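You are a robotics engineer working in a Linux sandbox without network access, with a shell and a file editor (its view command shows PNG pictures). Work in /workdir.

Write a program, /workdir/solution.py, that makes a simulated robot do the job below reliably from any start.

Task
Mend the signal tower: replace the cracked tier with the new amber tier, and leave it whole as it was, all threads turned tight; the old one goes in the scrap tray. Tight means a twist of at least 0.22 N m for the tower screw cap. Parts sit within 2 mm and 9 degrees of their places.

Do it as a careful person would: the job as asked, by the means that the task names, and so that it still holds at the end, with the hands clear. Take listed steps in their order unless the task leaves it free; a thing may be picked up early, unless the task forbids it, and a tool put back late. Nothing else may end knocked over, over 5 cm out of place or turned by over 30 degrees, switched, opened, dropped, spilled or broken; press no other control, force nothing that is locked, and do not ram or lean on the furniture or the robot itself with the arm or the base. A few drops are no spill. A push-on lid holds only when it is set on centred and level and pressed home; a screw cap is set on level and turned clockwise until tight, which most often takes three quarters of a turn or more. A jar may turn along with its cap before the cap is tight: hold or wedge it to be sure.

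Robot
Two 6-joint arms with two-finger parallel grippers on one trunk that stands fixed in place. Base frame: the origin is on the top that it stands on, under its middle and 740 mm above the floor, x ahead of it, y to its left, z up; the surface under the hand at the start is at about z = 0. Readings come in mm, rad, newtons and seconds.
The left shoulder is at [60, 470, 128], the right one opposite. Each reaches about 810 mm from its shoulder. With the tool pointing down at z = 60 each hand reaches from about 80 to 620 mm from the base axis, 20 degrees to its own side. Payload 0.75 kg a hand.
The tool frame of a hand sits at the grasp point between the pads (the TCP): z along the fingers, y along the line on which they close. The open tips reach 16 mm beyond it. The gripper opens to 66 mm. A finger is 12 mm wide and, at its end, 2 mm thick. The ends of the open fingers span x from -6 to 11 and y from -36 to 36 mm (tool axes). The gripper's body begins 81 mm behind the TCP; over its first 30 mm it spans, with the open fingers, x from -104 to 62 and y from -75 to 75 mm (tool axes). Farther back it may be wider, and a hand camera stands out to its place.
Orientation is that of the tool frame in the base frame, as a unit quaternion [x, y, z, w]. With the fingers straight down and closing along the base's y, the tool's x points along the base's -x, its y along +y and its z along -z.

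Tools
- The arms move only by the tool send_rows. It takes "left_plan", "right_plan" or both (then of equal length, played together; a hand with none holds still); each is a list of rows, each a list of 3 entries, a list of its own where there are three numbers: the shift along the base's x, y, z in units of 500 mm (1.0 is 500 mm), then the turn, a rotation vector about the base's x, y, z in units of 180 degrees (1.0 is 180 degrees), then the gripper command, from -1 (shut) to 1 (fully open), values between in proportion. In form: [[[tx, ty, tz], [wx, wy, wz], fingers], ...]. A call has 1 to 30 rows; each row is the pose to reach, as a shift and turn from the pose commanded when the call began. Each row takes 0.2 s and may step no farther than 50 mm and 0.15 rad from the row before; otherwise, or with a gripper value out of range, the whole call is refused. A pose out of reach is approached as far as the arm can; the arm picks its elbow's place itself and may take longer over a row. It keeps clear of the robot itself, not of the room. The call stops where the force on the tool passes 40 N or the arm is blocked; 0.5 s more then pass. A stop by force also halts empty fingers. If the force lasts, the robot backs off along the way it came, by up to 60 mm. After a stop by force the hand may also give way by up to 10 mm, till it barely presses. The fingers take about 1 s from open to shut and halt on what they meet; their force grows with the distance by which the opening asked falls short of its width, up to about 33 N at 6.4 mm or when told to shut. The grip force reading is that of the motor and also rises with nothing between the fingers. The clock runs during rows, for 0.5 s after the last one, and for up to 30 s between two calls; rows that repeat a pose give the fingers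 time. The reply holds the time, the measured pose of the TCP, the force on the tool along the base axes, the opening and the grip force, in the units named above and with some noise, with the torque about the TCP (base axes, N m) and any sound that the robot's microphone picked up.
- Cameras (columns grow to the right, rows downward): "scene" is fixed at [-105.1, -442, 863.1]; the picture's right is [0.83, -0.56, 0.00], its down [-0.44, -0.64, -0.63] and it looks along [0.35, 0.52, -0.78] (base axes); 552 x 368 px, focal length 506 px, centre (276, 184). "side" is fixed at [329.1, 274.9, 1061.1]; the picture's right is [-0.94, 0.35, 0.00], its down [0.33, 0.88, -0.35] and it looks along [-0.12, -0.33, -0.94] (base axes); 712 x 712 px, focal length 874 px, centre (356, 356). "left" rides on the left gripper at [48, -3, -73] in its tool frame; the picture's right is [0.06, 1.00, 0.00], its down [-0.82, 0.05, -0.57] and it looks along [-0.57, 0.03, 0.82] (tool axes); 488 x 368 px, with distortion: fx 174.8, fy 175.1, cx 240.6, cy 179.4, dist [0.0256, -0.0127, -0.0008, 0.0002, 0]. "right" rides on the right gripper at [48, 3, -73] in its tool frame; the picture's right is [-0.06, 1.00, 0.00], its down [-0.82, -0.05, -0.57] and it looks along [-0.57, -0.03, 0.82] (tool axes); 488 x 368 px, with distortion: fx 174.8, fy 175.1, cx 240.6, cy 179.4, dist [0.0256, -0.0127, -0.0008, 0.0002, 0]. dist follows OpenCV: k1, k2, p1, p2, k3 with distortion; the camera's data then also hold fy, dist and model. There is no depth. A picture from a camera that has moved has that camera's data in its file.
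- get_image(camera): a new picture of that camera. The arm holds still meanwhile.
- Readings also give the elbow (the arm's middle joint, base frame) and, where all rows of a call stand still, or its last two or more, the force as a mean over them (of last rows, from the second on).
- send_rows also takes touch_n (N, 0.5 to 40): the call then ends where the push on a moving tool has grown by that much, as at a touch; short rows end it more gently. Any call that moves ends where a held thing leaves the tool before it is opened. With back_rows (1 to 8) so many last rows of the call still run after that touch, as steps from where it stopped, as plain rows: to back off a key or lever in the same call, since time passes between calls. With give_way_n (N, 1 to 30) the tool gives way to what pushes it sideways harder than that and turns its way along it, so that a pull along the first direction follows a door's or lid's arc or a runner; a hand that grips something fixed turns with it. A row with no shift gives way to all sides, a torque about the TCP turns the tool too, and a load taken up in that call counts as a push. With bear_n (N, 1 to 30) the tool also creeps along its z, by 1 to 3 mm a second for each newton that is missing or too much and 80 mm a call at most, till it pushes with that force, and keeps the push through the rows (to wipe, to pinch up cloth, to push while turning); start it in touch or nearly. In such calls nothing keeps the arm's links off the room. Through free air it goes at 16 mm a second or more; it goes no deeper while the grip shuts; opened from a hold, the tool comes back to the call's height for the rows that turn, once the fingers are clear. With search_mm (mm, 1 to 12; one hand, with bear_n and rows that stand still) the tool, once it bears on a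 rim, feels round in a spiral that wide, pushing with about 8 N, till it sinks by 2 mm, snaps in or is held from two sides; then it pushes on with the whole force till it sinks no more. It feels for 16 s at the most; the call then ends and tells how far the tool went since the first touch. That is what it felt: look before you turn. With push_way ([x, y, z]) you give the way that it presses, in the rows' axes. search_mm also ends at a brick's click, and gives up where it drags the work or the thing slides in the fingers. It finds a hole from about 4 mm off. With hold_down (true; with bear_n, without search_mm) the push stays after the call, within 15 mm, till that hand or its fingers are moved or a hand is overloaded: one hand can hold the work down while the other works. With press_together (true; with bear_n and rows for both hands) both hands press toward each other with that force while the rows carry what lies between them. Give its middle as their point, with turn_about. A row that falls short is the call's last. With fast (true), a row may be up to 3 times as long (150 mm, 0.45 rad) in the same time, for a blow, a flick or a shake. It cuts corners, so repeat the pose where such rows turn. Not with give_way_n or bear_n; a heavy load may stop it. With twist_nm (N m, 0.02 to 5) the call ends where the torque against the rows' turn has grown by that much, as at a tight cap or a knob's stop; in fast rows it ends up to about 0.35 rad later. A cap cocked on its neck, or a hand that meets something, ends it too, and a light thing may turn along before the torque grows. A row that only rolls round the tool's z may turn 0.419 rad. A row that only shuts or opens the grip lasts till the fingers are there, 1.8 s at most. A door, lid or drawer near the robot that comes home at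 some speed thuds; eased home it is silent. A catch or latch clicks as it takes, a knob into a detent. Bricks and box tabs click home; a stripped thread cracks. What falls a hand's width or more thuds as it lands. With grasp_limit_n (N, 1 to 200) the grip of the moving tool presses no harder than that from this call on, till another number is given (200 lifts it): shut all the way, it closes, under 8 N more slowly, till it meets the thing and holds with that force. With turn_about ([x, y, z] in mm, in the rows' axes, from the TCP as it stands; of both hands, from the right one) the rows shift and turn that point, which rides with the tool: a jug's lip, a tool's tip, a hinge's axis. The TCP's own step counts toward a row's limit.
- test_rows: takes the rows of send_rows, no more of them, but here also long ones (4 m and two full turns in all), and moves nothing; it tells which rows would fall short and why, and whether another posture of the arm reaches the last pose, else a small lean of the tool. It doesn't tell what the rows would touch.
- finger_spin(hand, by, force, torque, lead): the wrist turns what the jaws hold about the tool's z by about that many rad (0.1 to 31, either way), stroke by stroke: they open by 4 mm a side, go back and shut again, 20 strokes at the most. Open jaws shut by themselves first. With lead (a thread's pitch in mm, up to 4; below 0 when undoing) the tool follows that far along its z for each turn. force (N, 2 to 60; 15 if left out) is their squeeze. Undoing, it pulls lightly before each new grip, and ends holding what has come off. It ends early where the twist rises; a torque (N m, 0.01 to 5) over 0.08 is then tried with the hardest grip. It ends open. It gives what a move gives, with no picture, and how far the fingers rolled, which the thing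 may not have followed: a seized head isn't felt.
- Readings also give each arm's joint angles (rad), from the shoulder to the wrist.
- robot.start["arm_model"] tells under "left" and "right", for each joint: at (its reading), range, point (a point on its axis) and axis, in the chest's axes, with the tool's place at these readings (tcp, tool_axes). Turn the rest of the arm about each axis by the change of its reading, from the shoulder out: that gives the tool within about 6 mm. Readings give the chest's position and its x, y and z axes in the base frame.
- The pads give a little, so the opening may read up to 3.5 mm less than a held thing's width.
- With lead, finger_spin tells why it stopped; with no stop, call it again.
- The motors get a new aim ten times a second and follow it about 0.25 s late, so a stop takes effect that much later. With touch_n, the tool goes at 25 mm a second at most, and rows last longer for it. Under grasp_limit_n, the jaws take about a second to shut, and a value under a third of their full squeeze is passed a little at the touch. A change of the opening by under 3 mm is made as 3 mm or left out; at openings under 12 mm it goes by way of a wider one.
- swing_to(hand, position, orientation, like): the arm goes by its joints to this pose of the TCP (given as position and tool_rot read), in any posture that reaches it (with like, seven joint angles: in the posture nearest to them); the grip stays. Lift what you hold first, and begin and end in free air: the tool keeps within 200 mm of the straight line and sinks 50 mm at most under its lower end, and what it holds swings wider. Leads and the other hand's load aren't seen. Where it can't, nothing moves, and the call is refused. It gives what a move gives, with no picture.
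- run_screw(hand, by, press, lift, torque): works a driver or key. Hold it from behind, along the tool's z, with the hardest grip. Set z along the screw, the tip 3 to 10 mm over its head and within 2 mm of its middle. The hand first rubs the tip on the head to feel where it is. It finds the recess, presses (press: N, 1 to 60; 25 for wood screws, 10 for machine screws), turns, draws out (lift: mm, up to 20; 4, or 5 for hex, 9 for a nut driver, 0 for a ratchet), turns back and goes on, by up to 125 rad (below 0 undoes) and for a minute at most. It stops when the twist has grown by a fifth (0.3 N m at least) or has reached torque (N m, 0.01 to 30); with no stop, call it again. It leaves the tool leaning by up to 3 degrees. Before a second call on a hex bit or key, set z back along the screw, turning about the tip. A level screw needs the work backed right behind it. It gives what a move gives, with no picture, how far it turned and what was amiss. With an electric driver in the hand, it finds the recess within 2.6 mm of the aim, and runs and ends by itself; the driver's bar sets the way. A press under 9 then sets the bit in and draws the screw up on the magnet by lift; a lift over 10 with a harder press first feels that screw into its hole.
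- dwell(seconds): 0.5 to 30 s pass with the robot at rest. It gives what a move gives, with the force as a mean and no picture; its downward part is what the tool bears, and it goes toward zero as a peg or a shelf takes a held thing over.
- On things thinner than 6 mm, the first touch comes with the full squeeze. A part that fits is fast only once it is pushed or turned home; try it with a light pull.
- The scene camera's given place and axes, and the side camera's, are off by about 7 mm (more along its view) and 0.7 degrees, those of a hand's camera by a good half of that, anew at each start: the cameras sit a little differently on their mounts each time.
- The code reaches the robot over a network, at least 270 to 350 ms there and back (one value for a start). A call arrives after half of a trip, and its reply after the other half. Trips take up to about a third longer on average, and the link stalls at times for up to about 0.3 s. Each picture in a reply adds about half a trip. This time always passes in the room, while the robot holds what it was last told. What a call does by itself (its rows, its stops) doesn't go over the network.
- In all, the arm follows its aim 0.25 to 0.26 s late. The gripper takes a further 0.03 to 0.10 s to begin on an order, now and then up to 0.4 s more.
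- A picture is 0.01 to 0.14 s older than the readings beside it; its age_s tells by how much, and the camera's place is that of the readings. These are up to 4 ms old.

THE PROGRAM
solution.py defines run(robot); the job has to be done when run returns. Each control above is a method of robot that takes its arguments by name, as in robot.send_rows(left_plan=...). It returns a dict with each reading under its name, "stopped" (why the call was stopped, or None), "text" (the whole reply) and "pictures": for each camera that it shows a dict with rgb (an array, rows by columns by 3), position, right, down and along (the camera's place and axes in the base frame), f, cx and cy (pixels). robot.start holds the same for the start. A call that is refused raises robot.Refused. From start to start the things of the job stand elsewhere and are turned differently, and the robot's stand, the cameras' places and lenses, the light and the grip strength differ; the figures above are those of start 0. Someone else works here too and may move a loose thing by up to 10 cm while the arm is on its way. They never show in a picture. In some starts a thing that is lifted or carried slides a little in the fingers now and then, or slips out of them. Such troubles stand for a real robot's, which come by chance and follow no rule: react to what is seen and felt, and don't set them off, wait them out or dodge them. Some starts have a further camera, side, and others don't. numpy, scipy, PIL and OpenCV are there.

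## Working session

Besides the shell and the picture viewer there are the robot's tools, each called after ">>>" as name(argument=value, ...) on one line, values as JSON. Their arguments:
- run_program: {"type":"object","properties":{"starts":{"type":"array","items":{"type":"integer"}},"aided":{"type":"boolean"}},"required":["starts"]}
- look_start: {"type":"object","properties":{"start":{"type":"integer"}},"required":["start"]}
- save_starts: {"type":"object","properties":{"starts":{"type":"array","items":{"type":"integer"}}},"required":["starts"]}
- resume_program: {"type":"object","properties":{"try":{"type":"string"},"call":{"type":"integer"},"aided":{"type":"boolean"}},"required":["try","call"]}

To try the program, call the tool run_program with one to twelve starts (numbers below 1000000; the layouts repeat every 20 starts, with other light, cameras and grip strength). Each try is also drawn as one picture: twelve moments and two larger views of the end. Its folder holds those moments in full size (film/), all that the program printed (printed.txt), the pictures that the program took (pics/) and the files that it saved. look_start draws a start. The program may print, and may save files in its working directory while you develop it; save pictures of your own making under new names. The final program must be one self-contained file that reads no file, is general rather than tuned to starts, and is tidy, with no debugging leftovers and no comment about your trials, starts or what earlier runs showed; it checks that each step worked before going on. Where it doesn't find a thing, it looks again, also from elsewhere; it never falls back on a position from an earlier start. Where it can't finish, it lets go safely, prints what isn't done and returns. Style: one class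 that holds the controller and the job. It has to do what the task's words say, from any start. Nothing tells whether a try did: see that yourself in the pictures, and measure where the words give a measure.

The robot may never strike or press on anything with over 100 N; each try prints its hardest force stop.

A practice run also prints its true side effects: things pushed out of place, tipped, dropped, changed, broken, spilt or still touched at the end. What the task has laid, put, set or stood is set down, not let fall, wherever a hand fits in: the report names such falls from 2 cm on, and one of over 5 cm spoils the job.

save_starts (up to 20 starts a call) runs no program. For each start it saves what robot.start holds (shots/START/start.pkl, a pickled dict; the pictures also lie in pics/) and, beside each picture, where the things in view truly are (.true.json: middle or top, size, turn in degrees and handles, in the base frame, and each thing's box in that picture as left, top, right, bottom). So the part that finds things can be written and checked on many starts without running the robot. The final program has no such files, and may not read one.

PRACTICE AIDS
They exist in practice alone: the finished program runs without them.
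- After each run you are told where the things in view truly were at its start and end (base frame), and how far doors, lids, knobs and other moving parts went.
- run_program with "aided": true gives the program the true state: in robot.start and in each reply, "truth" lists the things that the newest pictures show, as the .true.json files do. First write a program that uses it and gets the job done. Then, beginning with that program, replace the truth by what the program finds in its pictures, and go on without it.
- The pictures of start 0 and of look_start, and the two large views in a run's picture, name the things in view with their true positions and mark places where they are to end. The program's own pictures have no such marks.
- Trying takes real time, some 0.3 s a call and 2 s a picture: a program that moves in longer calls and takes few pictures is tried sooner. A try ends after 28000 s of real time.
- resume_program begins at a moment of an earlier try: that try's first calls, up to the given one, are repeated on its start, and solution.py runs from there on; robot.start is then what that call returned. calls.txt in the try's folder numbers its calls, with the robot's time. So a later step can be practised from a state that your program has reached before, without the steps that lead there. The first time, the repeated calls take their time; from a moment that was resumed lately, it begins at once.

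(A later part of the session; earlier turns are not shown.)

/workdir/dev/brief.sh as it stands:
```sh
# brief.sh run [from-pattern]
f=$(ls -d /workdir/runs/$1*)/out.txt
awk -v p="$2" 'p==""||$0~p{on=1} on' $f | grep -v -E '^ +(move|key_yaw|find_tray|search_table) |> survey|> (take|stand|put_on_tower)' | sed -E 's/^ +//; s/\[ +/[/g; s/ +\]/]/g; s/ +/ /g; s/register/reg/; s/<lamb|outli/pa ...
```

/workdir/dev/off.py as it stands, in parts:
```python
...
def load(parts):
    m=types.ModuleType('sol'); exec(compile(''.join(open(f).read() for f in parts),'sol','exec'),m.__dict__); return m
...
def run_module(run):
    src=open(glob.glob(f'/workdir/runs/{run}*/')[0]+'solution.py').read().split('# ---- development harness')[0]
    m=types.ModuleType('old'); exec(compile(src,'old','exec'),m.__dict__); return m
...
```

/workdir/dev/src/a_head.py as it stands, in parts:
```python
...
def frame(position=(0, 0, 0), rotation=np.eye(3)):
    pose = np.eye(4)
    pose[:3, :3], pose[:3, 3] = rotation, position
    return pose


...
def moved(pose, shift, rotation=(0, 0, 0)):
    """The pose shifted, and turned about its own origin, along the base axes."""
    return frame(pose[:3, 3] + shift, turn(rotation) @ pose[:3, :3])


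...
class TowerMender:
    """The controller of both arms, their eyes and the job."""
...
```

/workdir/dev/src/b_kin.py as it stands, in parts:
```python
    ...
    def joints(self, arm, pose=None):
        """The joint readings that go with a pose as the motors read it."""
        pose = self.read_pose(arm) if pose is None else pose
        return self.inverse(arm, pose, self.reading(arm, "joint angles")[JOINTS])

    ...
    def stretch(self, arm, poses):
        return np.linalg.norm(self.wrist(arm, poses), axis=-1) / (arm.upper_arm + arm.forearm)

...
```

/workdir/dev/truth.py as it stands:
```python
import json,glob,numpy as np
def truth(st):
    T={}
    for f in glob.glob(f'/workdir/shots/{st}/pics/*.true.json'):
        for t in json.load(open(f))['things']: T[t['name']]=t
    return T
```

```bash
cd /workdir && grep -h "search_table" runs/026_start9/out.txt | head -12; bash dev/brief.sh 026_start9 "> bring cap table" 175 | grep -v -E "^(reg f|looks_right True|> put_on_table)" | head -48; echo ...; awk '/#38[0-9] /{on=1} on' runs/026_start9/out.txt | grep -v -E "register|looks" | sed -E 's/^ +//; s/\[ +/[/g; s/ +/ /g' | cut -c1-170 | head -60
```

```text
 search_table amber [ 340. -164.    0.] 0.66
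 search_table amber [ 340. -164.    0.] 0.66
 search_table amber [ 364. -128.    0.] 0.58
 search_table amber [ 200. -124.    0.] 0.66
 search_table amber [ 224. -152.    0.] 0.78
   search_table cap [352. -40.   0.] 0.37
 search_table cap [352. -40.   0.] 0.40
 search_table cap [ 40. -80.   0.] 0.30
 search_table cap [ 40. -80.   0.] 0.60
 search_table cap [ 264. -160.    0.] 0.50
   search_table cap [204. 140.   0.] 0.99
> bring cap table #127 t244
anchor #129 t249.3 r [228.3 -341. 331.5] h49 l21.9 s0.694 F[-0.8 0.5 4.9] Tz0.02 w65.9 lag [0.1 -0.3 -0.2 -0.2 0.3 0.]
locate cap tower [324.5 1.3 168.] yaw-180.0 tilt0.0 TRUE [320.0, 0.0] z168.0 key-180 tilt0
plan cap left -> table [200. 120. 0.] yaw75.0 tilt0.0 from [324.5 1.3 191.] yaw165.0 tilt180.0
> inspect left cap #132 t249
inspect [322.5 2.6 168.7] yaw-179.9 tilt0.0 TRUE [320.0, 0.0] z168.0 key-180 tilt0 tower [322.8 2.5]
settle #138 l [322.1 2.7 191.8] h46 l0.4 s0.985 F[3.2 -7.1 3.8] Tz-0.03 w65.9 miss[0.4 -0.1 -0.1][-0.1 0.4 0.]
grip #139 -1 l [320.8 2.9 191.8] h46 l0.3 s0.986 F[-9.6 14.7 -4.1] Tz0.01 w52.2
> unscrew left #139 t267
roll #140 104 l [323.4 -0. 191.9] h149 l0.2 s0.990 F[11.8 -20. 11.5] Tz-0.11 w52.2
feel #142 l [323.4 -0.2 192.1] h149 l0.4 s0.990 F[-8.2 13.4 -20.7] Tz-0.04 w52.2 miss[0. 0.1 7.8][0.1 -0.2 -0.3] left 7.8 drag 0.0
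grip #143 1 l [323.5 0.2 192.1] h150 l0.4 s0.990 F[8.8 -14.8 4.1] Tz0.04 w65.9
roll #145 -300 l [323. 1.2 201.8] h-150 l1.6 s0.988 F[-8. 11.3 -6.9] Tz0.04 w65.9
settle #154 l [323.9 2. 196.8] h-150 l0.6 s0.989 F[-6.6 10.3 -5.] Tz-0.03 w65.9 miss[-1.1 0.5 -4.8][0.5 -0.1 0.1]
settle #162 l [320.6 1.5 193.3] h-150 l1.1 s0.988 F[-8.1 13. -5.9] Tz-0.03 w65.9 miss[2.2 1. -1.3][0.3 -1. 0.4]
grip #163 -1 l [322.7 2.9 193.3] h-150 l1.0 s0.989 F[-2.4 6.3 -0.5] Tz-0.05 w52.8
roll #165 300 l [323.5 2.8 193.8] h150 l0.9 s0.992 F[1.9 -0.7 9.5] Tz-0.07 w52.8
feel #166 l [323.5 2.8 193.7] h150 l0.9 s0.992 F[-6.5 11.8 -12.4] Tz-0.05 w52.8 miss[-0. -0. 8.][0.1 -0.1 -0.1] left 8.0 drag 0.0
grip #167 1 l [323.3 2.2 195.7] h150 l0.7 s0.992 F[-3.3 6.7 -4.9] Tz0.01 w65.8
roll #169 -300 l [320. 2. 209.3] h-149 l1.6 s0.992 F[0.2 -1.5 1.8] Tz-0.02 w65.8
settle #178 l [322.1 2.1 209.] h-150 l1.2 s0.995 F[-7.9 13.7 -6.] Tz0.01 w65.8 miss[0.7 0.4 -16.2][1.1 -0.2 0.3]
settle #187 l [323.6 1.8 199.9] h-150 l0.7 s0.990 F[3. -2.5 3.3] Tz0.03 w65.8 miss[-0.8 0.7 -7.1][0.7 0.3 -0.2]
settle #196 l [320.5 2.4 208.3] h-150 l1.2 s0.993 F[-0.7 3.2 -0.8] Tz0.04 w65.8 miss[2.3 0.1 -15.5][1.1 -0.3 0.2]
settle #205 l [321.9 1.2 192.3] h-150 l0.9 s0.989 F[7.8 -11.9 5.7] Tz0.03 w65.8 miss[0.9 1.3 0.5][0.2 -0.9 0.4]
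grip #206 -1 l [322.5 3. 195.6] h-150 l1.0 s0.989 F[6.9 -12.7 12.1] Tz-0.01 w52.5
roll #208 300 l [323.4 3.3 197.1] h150 l1.0 s0.994 F[5.8 -6.4 11.5] Tz-0.05 w52.5
feel #212 l [323.4 3.1 197.2] h150 l1.1 s0.995 F[-2.5 6.2 -7.3] Tz-0.08 w52.5 miss[0. 0.1 7.9][-0.2 -0. -0.] left 7.9 drag 0.0
grip #213 1 l [323.1 0.9 196.3] h150 l1.0 s0.995 F[10. -15.9 5.9] Tz-0.03 w65.4
roll #215 -300 l [320.3 3.5 213.] h-150 l1.9 s0.991 F[-3.5 6. -3.1] Tz0.01 w65.4
settle #219 l [322.8 2.2 192.7] h-150 l0.4 s0.989 F[-1.7 4.9 -5.] Tz0.01 w65.4 miss[0. 0.3 0.9][-0.2 -0.3 -0.]
grip #220 -1 l [322.9 2.5 193.8] h-150 l0.6 s0.991 F[-9.8 17.6 -15.5] Tz0.01 w52.2
roll #222 300 l [323.3 3.2 194.5] h149 l1.0 s0.993 F[3.6 -3.8 1.8] Tz-0.01 w52.0
feel #226 l [323.4 3.1 194.5] h150 l1.2 s0.994 F[-9.2 16.4 -6.2] Tz-0.04 w52.0 miss[-0.1 0.1 8.][-0.2 0.1 -0.1] left 8.0 drag 0.0
grip #227 1 l [322.2 1.2 197.2] h150 l0.6 s0.995 F[-5.9 10.8 -5.2] Tz-0.05 w65.9
roll #229 -300 l [321.6 1. 201.3] h-149 l0.3 s0.994 F[-8.3 14.3 -5.9] Tz0.00 w65.9
settle #238 l [322.6 2.9 198.7] h-150 l0.5 s0.990 F[-9.4 16. -7.4] Tz-0.03 w65.9 miss[0.2 -0.4 -4.7][0.4 -0.3 0.5]
settle #246 l [321.7 2.8 197.] h-149 l0.3 s0.990 F[-2.5 5. -2.4] Tz0.01 w65.9 miss[1.1 -0.3 -3.][-0.2 -0.2 -0.1]
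settle #254 l [323.4 3.3 190.6] h-149 l1.1 s0.990 F[-6.5 10.5 -6.1] Tz-0.01 w65.9 miss[-0.6 -0.8 3.4][-0.9 -0.6 0.]
grip #255 -1 l [323.4 2.7 189.8] h-149 l0.8 s0.989 F[7.8 -11.8 9.4] Tz-0.04 w52.6
roll #257 299 l [321.3 1.3 196.7] h150 l1.0 s0.994 F[-7. 9.9 -5.2] Tz0.03 w52.3
feel #258 l [323.6 1.9 191.6] h150 l0.9 s0.991 F[10.7 -18.7 5.] Tz-0.01 w52.3 miss[-2.3 -0.7 13.1][0.1 0. -0.4] left 13.1 drag 0.0
grip #259 1 l [322.6 2.8 199.1] h150 l0.5 s0.992 F[-4. 6.9 -6.6] Tz0.01 w65.9
roll #261 -300 l [320.7 3.4 212.1] h-150 l1.5 s0.991 F[-9.1 15.7 -7.7] Tz0.04 w65.9
settle #270 l [321.4 4.9 196.1] h-150 l1.0 s0.990 F[-5.9 9.6 -5.4] Tz0.05 w65.9 miss[1.4 -2.4 -2.1][-0.6 -0.8 -0.1]
settle #278 l [322.3 1.5 195.6] h-150 l0.5 s0.991 F[10.3 -18. 5.7] Tz0.01 w65.9 miss[0.6 1. -1.6][-0. -0.5 0.2]
grip #279 -1 l [323.6 2.8 198.5] h-150 l0.4 s0.991 F[-2.3 5.2 -6.8] Tz0.03 w52.6
roll #281 300 l [320.7 4.1 214.2] h150 l1.6 s0.992 F[-6.6 11.6 -5.5] Tz0.01 w52.5
feel #283 l [320.7 3.4 211.1] h150 l1.4 s0.991 F[2. -5.5 -0.1] Tz0.04 w52.5 miss[-0. 0.7 11.1][0. -0.3 -0.3] left 11.1 drag 0.0
...
move #380 l [217. 162.8 75.3] h-57 l0.3 s0.621 F[-0.6 -2.5 4.2] Tz0.03 w65.9 miss[-0.6 -1.1 5.7][-0.2 -0.2 0.4]
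inspect [201.3 137.7 -0.7] yaw45.3 tilt0.0 TRUE [198.0, 135.0] z0.0 key148 tilt0 tower [321.9 1.2]
> take left cap #381 t810
move #382 l [201.9 135.4 47.1] h-53 l0.2 s0.630 F[-3.4 7.8 1.4] Tz-0.03 w65.9 miss[-0.6 2.3 0.2][0.2 0.1 -0.1]
move #383 l [202.1 138.4 23.5] h-53 l0.2 s0.615 F[0.3 -2. 3.4] Tz-0.06 w65.9 miss[-0.7 -0.8 -1.2][0.1 0.2 0. ]
settle #384 l [201.8 138.2 22.8] h-53 l0.1 s0.616 F[-1.1 3.4 2.4] Tz-0.10 w65.9 miss[-0.4 -0.5 -0.5][-0.1 -0. -0.1]
grip #385 -1 l [201.4 138. 22.8] h-53 l0.2 s0.615 F[-3.6 6. 3. ] Tz-0.01 w52.6
move #386 l [201.1 137.4 235.3] h-52 l0.2 s0.783 F[0.1 0.5 -5.4] Tz0.02 w52.6 miss[0.2 0.6 2.7][-0.2 -0. -0.3]
> put_on_tower left #386 t820
> thread_on_rod left #386 t820
move #387 l [322.3 2.9 237.4] h-60 l12.1 s0.958 F[-9.3 13.8 -8.2] Tz0.03 w52.6 miss[-0.4 -1.4 0.6][-0.2 -0.1 -0.2]
move #388 l [320.6 -0.4 227.4] h-60 l5.2 s0.989 F[-6.1 10.9 -4.7] Tz0.01 w52.6 miss[1.3 1.9 -0.9][4.6 2.4 0.5]
check_held True grip [0.2 0.2 23. ] -> [321.7 -2.3 204.5] yaw43.9 tilt4.8 TRUE [318.0, -3.0] z201.0 key147 tilt5
move #390 l [322. 2.1 208.8] h-59 l1.8 s0.991 F[-10.4 15.7 -6.9] Tz0.00 w52.6 miss[-0.9 -0.3 1.2][1. 0.4 -0.4]
check_held True grip [-0.2 0.1 22.9] -> [321.9 1.2 186. ] yaw44.8 tilt1.0 TRUE [321.0, 0.0] z184.0 key147 tilt2
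settle #398 l [320.8 2. 204.7] h-60 l2.1 s0.989 F[-3.3 5. -4.2] Tz0.01 w52.6 miss[0.4 0.3 0.2][0.9 -0. -0.1]
feel #399 l [321. 2. 198.4] h-60 l1.9 s0.987 F[8.5 -12.9 5.7] Tz0.02 w52.6 miss[0.2 0.3 -10.5][0.4 -0.3 -0.1] left 10.5 drag -6.9
check_held True grip [-0.1 0.2 22.9] -> [320.7 1.2 175.5] yaw44.5 tilt0.4 TRUE [320.0, 0.0] z174.0 key147 tilt1
# 401 send_rows {'bear_n': 8, 'search_mm': 5} t862.7 None | left joints allow a turn about the tool's z of: [1.92, -4.014] the left tool went since the first touch: [-0.4
anchor #402 t863.8 l [321.1 2.5 189.7] h-60 l3.9 s0.965 F[-9.5 14.3 -9.3] Tz0.05 w52.5 lag [0.1 1.2 -0. -0.2 0.5 0. ]
check_held True grip [0.3 -0.1 18.5] -> [321.2 1.5 171.3] yaw44.9 tilt1.9 TRUE [320.0, 0.0] z171.0 key144 tilt0
> screw_on left #403 t864
# 404 send_rows {'twist_nm': 0.15} t869.3 None | left joints allow a turn about the tool's z of: [0.349, -5.585]
roll #404 -91 l [321. 1.9 188.9] h-150 l4.3 s0.964 F[5.9 -9.2 8.5] Tz0.00 w52.5
grip #405 1 l [320.7 2.4 187.3] h-150 l4.1 s0.963 F[-4.4 4.8 -3.2] Tz0.04 w65.9
roll #407 300 l [322.1 2.4 189.1] h150 l4.3 s0.964 F[2.2 -4.1 2.1] Tz-0.02 w65.9
move #408 l [320.9 1.4 193.6] h151 l0.3 s0.987 F[-9.4 16.6 -7.4] Tz-0.04 w65.9 miss[0.1 0.1 0.2][0.3 -0.1 -0.5]
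settle #408 l [320.9 1.4 193.6] h151 l0.3 s0.987 F[-9.4 16.6 -7.4] Tz-0.04 w65.9 miss[0.1 0.1 0.2][0.3 -0.1 -0.5]
grip #409 -1 l [320.6 1.1 193.5] h151 l0.1 s0.987 F[-4.7 10.1 0.9] Tz-0.03 w52.5
# 410 send_rows {'twist_nm': 0.15} t892.6 None | left joints allow a turn about the tool's z of: [1.571, -4.538]
# 411 send_rows {'twist_nm': 0.15} t895.0 None | left joints allow a turn about the tool's z of: [0.349, -5.585]
roll #411 -300 l [320.4 1. 192.1] h-149 l0.4 s0.988 F[4. -4.9 12.5] Tz0.04 w52.3
grip #412 1 l [320.6 0.8 192.1] h-149 l0.2 s0.988 F[-7. 11.7 -5. ] Tz0.03 w65.9
roll #414 299 l [321.6 -1.2 189.5] h150 l0.2 s0.990 F[4.3 -8. 3.9] Tz-0.05 w65.9
settle #422 l [321.9 1.8 192.1] h150 l0.2 s0.988 F[5. -8.1 3.5] Tz0.02 w65.9 miss[-0.9 -0.2 0.9][-0.1 -0.2 -0.1]
grip #423 -1 l [320.7 1.9 192.3] h150 l0.3 s0.988 F[-9.1 15.6 -5.3] Tz-0.09 w52.6
# 424 send_rows {'twist_nm': 0.15} t932.6 None | left joints allow a turn about the tool's z of: [1.571, -4.538]
# 425 send_rows {'twist_nm': 0.15} t935.0 None | left joints allow a turn about the tool's z of: [0.349, -5.585]
roll #425 -300 l [320.3 1.2 191.2] h-150 l0.3 s0.987 F[-7.3 12.6 -5.5] Tz0.00 w52.6
grip #426 1 l [319.3 2.5 194.1] h-150 l0.4 s0.988 F[-5.5 9.1 -5. ] Tz0.05 w65.8
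roll #428 300 l [319. 2.4 190.5] h149 l0.8 s0.987 F[-6.6 11. -7. ] Tz-0.03 w65.8
settle #436 l [320.8 0.3 199.3] h149 l0.9 s0.990 F[-9.4 15.5 -5.6] Tz-0.02 w65.8 miss[0.2 1.2 -7.2][0.8 -0.3 0.2]
move #437 l [321. 0.5 185.8] h149 l0.6 s0.986 F[8.3 -13.5 6.5] Tz-0.05 w65.8 miss[-0. 1. 6.3][-0.6 -0.2 -0.2]
settle #441 l [320.9 1.4 192.1] h149 l0.3 s0.988 F[-5.1 8.8 -6.2] Tz-0.02 w65.8 miss[0.1 0.2 -0. ][-0.3 0. 0.1]
grip #442 -1 l [320.7 1.3 193. ] h149 l0.1 s0.988 F[-3.3 4.3 0. ] Tz-0.05 w52.6
# 443 send_rows {'twist_nm': 0.15} t980.5 None | left joints allow a turn about the tool's z of: [1.396, -4.538]
# 444 send_rows {'twist_nm': 0.15} t982.9 None | left joints allow a turn about the tool's z of: [0.349, -5.585]
roll #444 -300 l [320.5 1.1 192.5] h-151 l0.5 s0.990 F[1.3 -5.7 2.8] Tz0.03 w52.6
grip #445 1 l [322.7 1.4 189.4] h-151 l0.6 s0.989 F[-0.3 0.3 -1.9] Tz-0.03 w65.8
roll #447 301 l [322.4 1.1 189.6] h149 l0.6 s0.989 F[1.2 -2.1 -1. ] Tz-0.06 w65.8
settle #455 l [321. 1.8 189.9] h149 l0.4 s0.986 F[-4. 5.7 -5.5] Tz0.00 w65.8 miss[-0. -0.3 1.3][-0.1 -0.4 0.1]
grip #456 -1 l [320.5 1.8 192.6] h149 l0.2 s0.987 F[7.8 -10.3 3.7] Tz-0.05 w52.2
# 457 send_rows {'twist_nm': 0.15} t1014.3 STOP stopped in row 11 (left hand): the torque grew by the amount asked; the commanded pose is now the measured one | left join
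anchor #458 t1015.4 l [321.1 1. 192.6] h69 l0.5 s0.990 F[-10.1 16.8 -5. ] Tz0.08 w52.2 lag [0.1 1.2 -0.1 -0. 0.3 0.1]
roll #458 -300 l [321.1 1. 192.6] h69 l0.5 s0.990 F[-10.1 16.8 -5. ] Tz0.08 w52.2
grip #459 1 l [321.6 0.4 188.2] h69 l0.5 s0.988 F[6.5 -11. 5.5] Tz-0.02 w65.9
roll #460 -9 l [320.9 1.6 191.7] h60 l0.6 s0.989 F[-3.5 5. -2.6] Tz0.03 w65.9
settle #460 l [320.9 1.6 191.7] h60 l0.6 s0.989 F[-3.5 5. -2.6] Tz0.03 w65.9 miss[0.1 -0.1 -0.7][-0.5 -0.4 -0. ]
grip #461 -1 l [321.4 1. 190.1] h60 l0.6 s0.989 F[6.6 -12.6 11.4] Tz0.06 w52.6
roll #462 -3 l [321.4 0.9 190.2] h58 l0.5 s0.989 F[-4.2 6.9 0. ] Tz0.32 w52.6
```

```bash
cd /workdir/dev && cat > r3.py <<'EOF'
from off import *
run,a,b=sys.argv[1],int(sys.argv[2]),int(sys.argv[3])
O=run_module(run); start,rec=pickle.load(open(f'/workdir/runs/{run}/log.pkl','rb'))
m=O.TowerMender(types.SimpleNamespace(start=start)); arm=m.arms[sys.argv[4]]; cmd=None
for i,(k,kw,r) in enumerate(rec):
    if k=='get_image': continue
    m.state=r; p=kw.get(arm.name+'_plan')
    if k=='swing_to' and kw['hand']==arm.name: cmd=O.frame(kw['position'],O.Rotation.from_quat(kw['orientation']).as_matrix())
    elif p: cmd=O.moved(cmd,np.array(p[-1][0])*500,np.array(p[-1][1])*np.pi)
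    else: continue
    if a<=i+1<=b:
        jc=np.degrees(m.joints(arm,cmd)); j=np.degrees(m.joints(arm))
        print(i+1,k[:5],len(p) if p else '','%.1f'%r['time'],'cmd',cmd[:3,3].round(1),'s%.3f'%m.stretch(arm,cmd),jc.round(1),'lag',(j-jc).round(1),'z %.1f'%r[arm.name+'_position'][2],'w%.0f'%r[arm.name+'_grip_width'], r['text'].count('reach') or '')
EOF
python3 r3.py 026_start9 136 208 left
```

```text
136 send_ 7 261.2 cmd [323.2   4.7 215.4] s0.988 [ 59.4  41.5  28.7   3.  107.2  46.7] lag [ 0.6  0.1  0.3 -0.8  0.9  0.2] z 212.8 w66 
137 send_ 8 263.6 cmd [324.7   2.8 190.7] s0.986 [ 59.3  43.3  30.3   3.1 106.4  47.2] lag [ 0.4 -0.1  0.2 -0.7  0.2 -0.2] z 191.1 w66 
138 send_ 6 265.6 cmd [320.6   5.1 197.4] s0.985 [ 59.8  42.3  30.8   2.7 107.   47. ] lag [ 0.3  0.8 -0.  -0.7 -0.   0.1] z 190.0 w66 
139 send_ 2 267.3 cmd [320.6   5.1 197.4] s0.985 [ 59.8  42.3  30.8   2.7 107.   47. ] lag [ 0.3  1.  -0.5 -0.4  0.6  0.2] z 190.1 w52 
140 send_ 14 270.9 cmd [320.6   5.1 197.7] s0.986 [ 59.7  42.2  30.9   2.6 106.9 151. ] lag [ 0.2  2.5 -3.2 -0.1  1.5 -0.7] z 190.2 w52 
141 send_ 6 272.9 cmd [322.    2.8 209.2] s0.988 [ 59.7  41.8  29.5   2.6 106.7 151. ] lag [ 0.1  2.9 -1.6  0.1  1.5 -0.4] z 190.3 w52 
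142 send_ 6 274.9 cmd [322.    2.8 210.8] s0.988 [ 59.7  41.5  29.5   2.6 106.6 151. ] lag [ 0.1  3.4 -2.3  0.1  2.  -0.4] z 190.4 w52 
143 send_ 2 276.3 cmd [322.    2.8 210.8] s0.988 [ 59.7  41.5  29.5   2.6 106.6 151. ] lag [ 0.   3.5 -2.4  0.2  2.2 -0.2] z 190.4 w66 
144 send_ 30 283.1 cmd [322.    2.8 210.8] s0.988 [ 59.8  41.6  29.5   2.6 106.6 -85.5] lag [-0.   1.4  1.8  0.4 -0.8  0.3] z 188.1 w66 
145 send_ 8 285.5 cmd [322.    2.8 210.8] s0.988 [  59.8   41.5   29.6    2.6  106.5 -148.6] lag [-0.1  1.6 -0.8  0.6  1.   0.3] z 200.1 w66 
146 send_ 6 287.5 cmd [322.2   2.7 187.4] s0.986 [  60.    43.3   30.9    1.8  106.4 -148.7] lag [-0.2  1.2 -2.3  0.6  1.6  0.2] z 187.5 w66 
147 send_ 6 289.5 cmd [321.6   5.9 204.7] s0.988 [  59.6   42.4   29.1    2.7  108.  -148.5] lag [ 0.2  2.4 -2.4  0.4  1.9 -0. ] z 194.7 w66 
148 send_ 6 291.5 cmd [321.2   6.6 205.4] s0.986 [  59.6   41.4   30.8    2.6  106.9 -148.6] lag [ 0.2  3.3 -1.6  0.5  1.3  0.1] z 183.1 w66 
149 send_ 6 293.5 cmd [322.6   5.8 210.4] s0.988 [  59.6   41.8   29.1    2.3  107.5 -148.5] lag [ 0.1  2.5 -1.1  0.7  1.2  0.1] z 192.8 w66 
150 send_ 6 295.5 cmd [323.8   5.2 198.6] s0.988 [  59.5   43.1   29.     2.5  107.8 -148.5] lag [ 0.   1.5 -1.6  0.6  1.4  0. ] z 192.8 w66 
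151 send_ 6 297.5 cmd [322.9   6.3 206.8] s0.985 [  59.8   41.1   31.2    1.8  106.3 -148.6] lag [-0.2  3.6 -2.3  0.6  2.1  0.1] z 185.1 w66 
152 send_ 6 299.5 cmd [320.8   5.  208.5] s0.985 [  59.9   40.9   31.2    2.2  106.1 -148.6] lag [-0.3  2.9 -0.8  0.7  1.1  0. ] z 185.3 w66 
153 send_ 6 301.5 cmd [321.    4.2 206.6] s0.989 [  60.1   42.4   28.7    1.8  107.9 -148. ] lag [-0.3  1.4  1.2  0.8 -0.  -0.4] z 188.1 w66 
154 send_ 6 303.5 cmd [323.5   3.  207.5] s0.989 [  59.7   42.4   28.5    2.4  107.3 -148.4] lag [-0.   1.6 -0.5  0.3  1.1 -0. ] z 195.1 w66 
155 send_ 6 305.5 cmd [321.4   4.4 197.9] s0.988 [  59.8   43.2   29.     2.5  108.  -148.6] lag [-0.1  0.9 -0.9  0.6  0.9 -0. ] z 194.1 w66 
156 send_ 6 307.6 cmd [321.1   3.8 196.7] s0.988 [  59.9   43.3   29.1    2.3  107.8 -148.1] lag [-0.2  1.2 -1.5  0.8  1.6 -0. ] z 193.0 w66 
157 send_ 6 309.6 cmd [320.2   4.1 202. ] s0.986 [  60.1   41.8   30.9    2.   106.5 -148.8] lag [-0.2  2.4  0.3  0.6  0.3  0.3] z 178.2 w66 
158 send_ 6 311.6 cmd [322.8   4.8 210.6] s0.987 [  59.8   41.2   30.1    1.9  106.6 -148.1] lag [-0.   2.7 -0.2  0.8  0.7 -0.3] z 186.9 w66 
159 send_ 6 313.6 cmd [323.2   5.5 202.7] s0.989 [  59.7   42.8   28.7    2.   108.  -148.4] lag [-0.   1.3 -0.6  0.8  0.7  0.1] z 194.1 w66 
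160 send_ 6 315.6 cmd [322.9   4.6 199.1] s0.988 [  59.6   43.    29.1    2.4  107.7 -148.4] lag [ 0.1  1.1 -1.   0.3  1.   0.1] z 194.1 w66 
161 send_ 6 317.6 cmd [322.2   3.7 197.7] s0.988 [  60.1   43.    29.3    1.6  107.4 -148.4] lag [-0.3  1.1 -1.2  0.9  1.2  0.1] z 194.0 w66 
162 send_ 6 319.6 cmd [321.1   3.2 196.6] s0.987 [  59.7   43.    29.6    2.9  107.3 -148.4] lag [ 0.1  1.  -0.8  0.5  1.  -0. ] z 191.7 w66 
163 send_ 2 321.5 cmd [321.1   3.2 196.6] s0.987 [  59.7   43.    29.6    2.9  107.3 -148.4] lag [-0.2  1.1 -1.   0.4  1.1 -0. ] z 191.7 w53 
164 send_ 30 328.3 cmd [321.1   3.2 197.3] s0.988 [ 59.7  43.2  29.1   3.  107.7  88.2] lag [-0.   1.5 -1.8 -0.4  1.5 -0.5] z 191.8 w53 
165 send_ 8 330.7 cmd [321.1   3.2 197.5] s0.988 [ 59.7  43.2  29.1   3.  107.6 151.3] lag [-0.   2.3 -3.3 -0.2  2.7 -0.3] z 192.1 w53 
166 send_ 6 332.7 cmd [320.3   4.7 211. ] s0.987 [ 59.7  41.4  29.7   3.  107.1 151.1] lag [-0.1  4.  -3.8 -0.1  3.1 -0.1] z 192.1 w53 
167 send_ 2 334.1 cmd [320.3   4.7 211. ] s0.987 [ 59.7  41.4  29.7   3.  107.1 151.1] lag [-0.   3.9 -4.  -0.   3.  -0. ] z 194.0 w66 
168 send_ 30 340.9 cmd [320.3   4.7 211. ] s0.987 [ 59.7  41.5  29.6   2.9 107.2 -85.6] lag [ 0.1  1.7  1.5  0.2 -0.7  0.6] z 187.7 w66 
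169 send_ 8 343.3 cmd [320.3   4.7 211. ] s0.987 [  59.7   41.4   29.8    2.9  107.1 -148.8] lag [ 0.1  2.4 -3.8  0.5  2.7  0.6] z 207.7 w66 
170 send_ 6 345.3 cmd [322.6   6.  208.3] s0.986 [  59.8   41.3   30.4    1.8  106.7 -149. ] lag [-0.   2.1 -2.4  0.7  1.8  0.1] z 200.6 w66 
171 send_ 6 347.3 cmd [322.5   5.2 198.6] s0.987 [  59.5   42.6   30.     2.7  107.3 -148.3] lag [ 0.2  2.3 -3.7  0.3  2.5 -0. ] z 195.6 w66 
172 send_ 6 349.3 cmd [321.9   5.6 204.1] s0.986 [  59.5   41.8   30.4    3.   107.  -149. ] lag [ 0.   3.2 -2.6  0.5  1.9  0.2] z 187.4 w66 
173 send_ 6 351.4 cmd [321.7   5.3 205.6] s0.986 [  59.8   41.6   30.4    2.3  106.8 -148.3] lag [-0.3  3.3 -2.3  1.1  1.7 -0.3] z 186.6 w66 
174 send_ 6 353.4 cmd [321.4   5.2 207.2] s0.986 [  59.9   41.3   30.6    2.   106.6 -148.7] lag [-0.3  3.5 -3.5  0.7  2.4 -0.2] z 191.8 w66 
175 send_ 6 355.3 cmd [320.9   5.  208.6] s0.986 [  60.    41.    31.     1.9  106.3 -148.3] lag [-0.3  3.8 -2.8  0.5  1.9 -0.6] z 186.9 w66 
176 send_ 6 357.4 cmd [318.5   6.3 210.4] s0.987 [  60.    41.2   30.1    2.3  107.5 -148. ] lag [-0.3  3.6 -2.2  0.5  1.6 -0.1] z 188.5 w66 
177 send_ 6 359.4 cmd [320.7   5.9 211.8] s0.985 [  59.7   40.4   31.3    2.7  106.1 -148.8] lag [ 0.   3.8 -2.5  0.4  1.8  0.5] z 189.2 w66 
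178 send_ 6 361.3 cmd [322.2   5.4 210.5] s0.990 [  59.7   42.6   27.7    2.3  108.5 -148.9] lag [ 0.   2.7 -4.4  0.8  2.9  0.3] z 207.3 w66 
179 send_ 6 363.3 cmd [322.    5.6 208.3] s0.986 [  59.9   41.3   30.4    1.8  106.7 -148.2] lag [-0.2  3.6 -2.5  0.8  1.7 -0.4] z 187.1 w66 
180 send_ 6 365.3 cmd [320.8   5.3 205.3] s0.987 [  59.8   41.9   29.9    2.5  107.3 -148.7] lag [-0.   3.2 -2.2  0.4  1.5  0. ] z 187.0 w66 
181 send_ 6 367.3 cmd [320.1   4.9 206.8] s0.987 [  59.9   41.6   30.2    2.3  107.1 -148.1] lag [-0.2  3.5 -2.5  0.6  1.7 -0.5] z 187.0 w66 
182 send_ 6 369.3 cmd [319.6   4.6 208.4] s0.986 [  60.1   41.3   30.4    2.1  106.8 -147.8] lag [-0.2  3.4 -2.1  0.7  1.6 -0.3] z 186.9 w66 
183 send_ 6 371.3 cmd [321.3   7.3 210.1] s0.988 [  59.8   41.7   29.3    2.1  108.  -148.8] lag [ 0.1  2.7 -0.3  0.5  0.5  0.2] z 186.5 w66 
184 send_ 6 373.4 cmd [323.2   5.  215. ] s0.988 [  59.8   41.4   29.     2.   107.2 -148.6] lag [ 0.   3.  -1.   0.5  1.3 -0. ] z 192.0 w66 
185 send_ 6 375.4 cmd [320.5   4.5 214.3] s0.986 [  59.7   40.7   30.5    2.9  106.4 -148.5] lag [-0.1  3.4 -1.8  0.5  1.7 -0.1] z 191.9 w66 
186 send_ 6 377.4 cmd [319.9   5.5 205.6] s0.989 [  60.1   42.5   28.8    1.9  108.3 -148.5] lag [-0.4  1.5 -1.6  0.8  1.5 -0.2] z 199.9 w66 
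187 send_ 6 379.4 cmd [321.2   2.7 201. ] s0.987 [  60.2   42.4   29.8    1.8  106.9 -148. ] lag [-0.3  1.5 -2.3  0.6  1.8 -0.3] z 198.1 w66 
188 send_ 6 381.4 cmd [319.9   3.4 201.8] s0.986 [  60.2   42.    30.4    1.8  106.7 -148.8] lag [-0.2  2.2 -3.3  0.6  2.2 -0. ] z 198.1 w66 
189 send_ 6 383.4 cmd [322.1   4.9 198.7] s0.989 [  59.8   43.3   28.6    2.2  108.3 -148.2] lag [-0.1  1.3 -1.5  0.7  1.3 -0.4] z 194.3 w66 
190 send_ 6 385.4 cmd [321.7   5.4 204. ] s0.987 [  59.8   41.9   30.2    2.3  107.  -148.7] lag [-0.1  2.9 -3.5  0.6  2.5  0. ] z 194.6 w66 
191 send_ 6 387.4 cmd [320.9   5.  205.5] s0.986 [  59.9   41.5   30.6    2.1  106.8 -148.7] lag [-0.2  3.1 -1.5  0.8  1.   0.1] z 183.9 w66 
192 send_ 6 389.4 cmd [320.7   6.8 207.3] s0.987 [  59.6   41.6   30.2    2.7  107.4 -148.6] lag [ 0.   3.1 -2.3  0.4  1.7  0. ] z 190.2 w66 
193 send_ 6 391.4 cmd [319.8   5.8 208.6] s0.986 [  60.1   41.    30.8    1.9  106.7 -148.7] lag [-0.3  3.6 -1.9  0.9  1.3  0. ] z 184.9 w66 
194 send_ 6 393.4 cmd [322.2   7.1 215.4] s0.988 [  59.7   41.2   29.3    2.   107.6 -148.7] lag [ 0.1  3.5 -2.   0.8  1.5  0. ] z 192.4 w66 
195 send_ 6 395.4 cmd [322.    7.8 212.3] s0.985 [  59.8   40.5   31.2    1.8  106.5 -148.1] lag [ 0.   3.8 -2.4  0.6  1.7 -0.3] z 188.9 w66 
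196 send_ 6 397.4 cmd [320.5   4.3 210.4] s0.990 [  59.7   42.6   27.6    2.9  108.6 -148.4] lag [ 0.1  1.8 -2.6  0.3  2.  -0. ] z 206.6 w66 
197 send_ 6 399.4 cmd [322.4   5.1 204. ] s0.986 [  59.8   41.8   30.4    2.   106.7 -148.3] lag [-0.   2.4 -1.5  0.9  1.2 -0.1] z 189.4 w66 
198 send_ 6 401.4 cmd [322.7   4.2 202.5] s0.990 [  59.6   43.3   27.9    2.8  108.4 -148.5] lag [0.  0.9 0.7 0.6 0.  0.1] z 190.8 w66 
199 send_ 6 403.4 cmd [322.2   4.6 200. ] s0.989 [  59.8   43.4   28.2    2.3  108.4 -148.5] lag [-0.2  1.  -1.2  0.8  1.3  0.1] z 196.9 w66 
200 send_ 6 405.4 cmd [321.9   4.7 198.7] s0.989 [  59.9   43.5   28.2    2.   108.5 -148.4] lag [-0.4  1.  -1.4  1.   1.2  0.1] z 196.5 w66 
201 send_ 6 407.4 cmd [320.9   5.1 204. ] s0.987 [  60.    41.8   30.3    1.8  107.  -148.4] lag [-0.3  2.6 -0.1  0.8  0.5  0. ] z 180.2 w66 
202 send_ 6 409.4 cmd [322.5   4.9 212. ] s0.988 [  59.7   41.7   29.1    2.3  107.3 -148.5] lag [ 0.   2.9 -1.5  0.5  1.3  0.1] z 192.3 w66 
203 send_ 6 411.4 cmd [321.5   5.9 210. ] s0.987 [  59.6   41.3   30.1    2.6  107.1 -148.5] lag [-0.1  3.2 -1.4  0.4  1.2  0.1] z 187.7 w66 
204 send_ 6 413.4 cmd [320.6   5.5 214.1] s0.989 [  60.1   41.6   28.6    1.7  107.9 -148.5] lag [-0.3  2.8 -0.8  0.7  1.2 -0.1] z 191.9 w66 
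205 send_ 6 415.4 cmd [321.3   3.  205.2] s0.990 [  59.7   43.    27.8    2.9  108.2 -148.6] lag [ 0.   1.3  0.4  0.3  0.2 -0.1] z 190.7 w66 
206 send_ 2 417.3 cmd [321.3   3.  205.2] s0.990 [  59.7   43.    27.8    2.9  108.2 -148.6] lag [-0.2  1.   0.3  0.4  0.5 -0.1] z 194.0 w52 
207 send_ 30 424.1 cmd [321.3   3.1 205.9] s0.990 [ 59.7  43.3  27.2   3.  108.6  88.2] lag [ 0.   2.  -1.5 -0.6  1.6 -0.9] z 194.9 w52 
208 send_ 8 426.6 cmd [321.3   3.1 206. ] s0.990 [ 59.7  43.2  27.3   3.  108.5 151.4] lag [-0.1  3.1 -3.8 -0.1  3.3 -0.4] z 195.4 w52 
```

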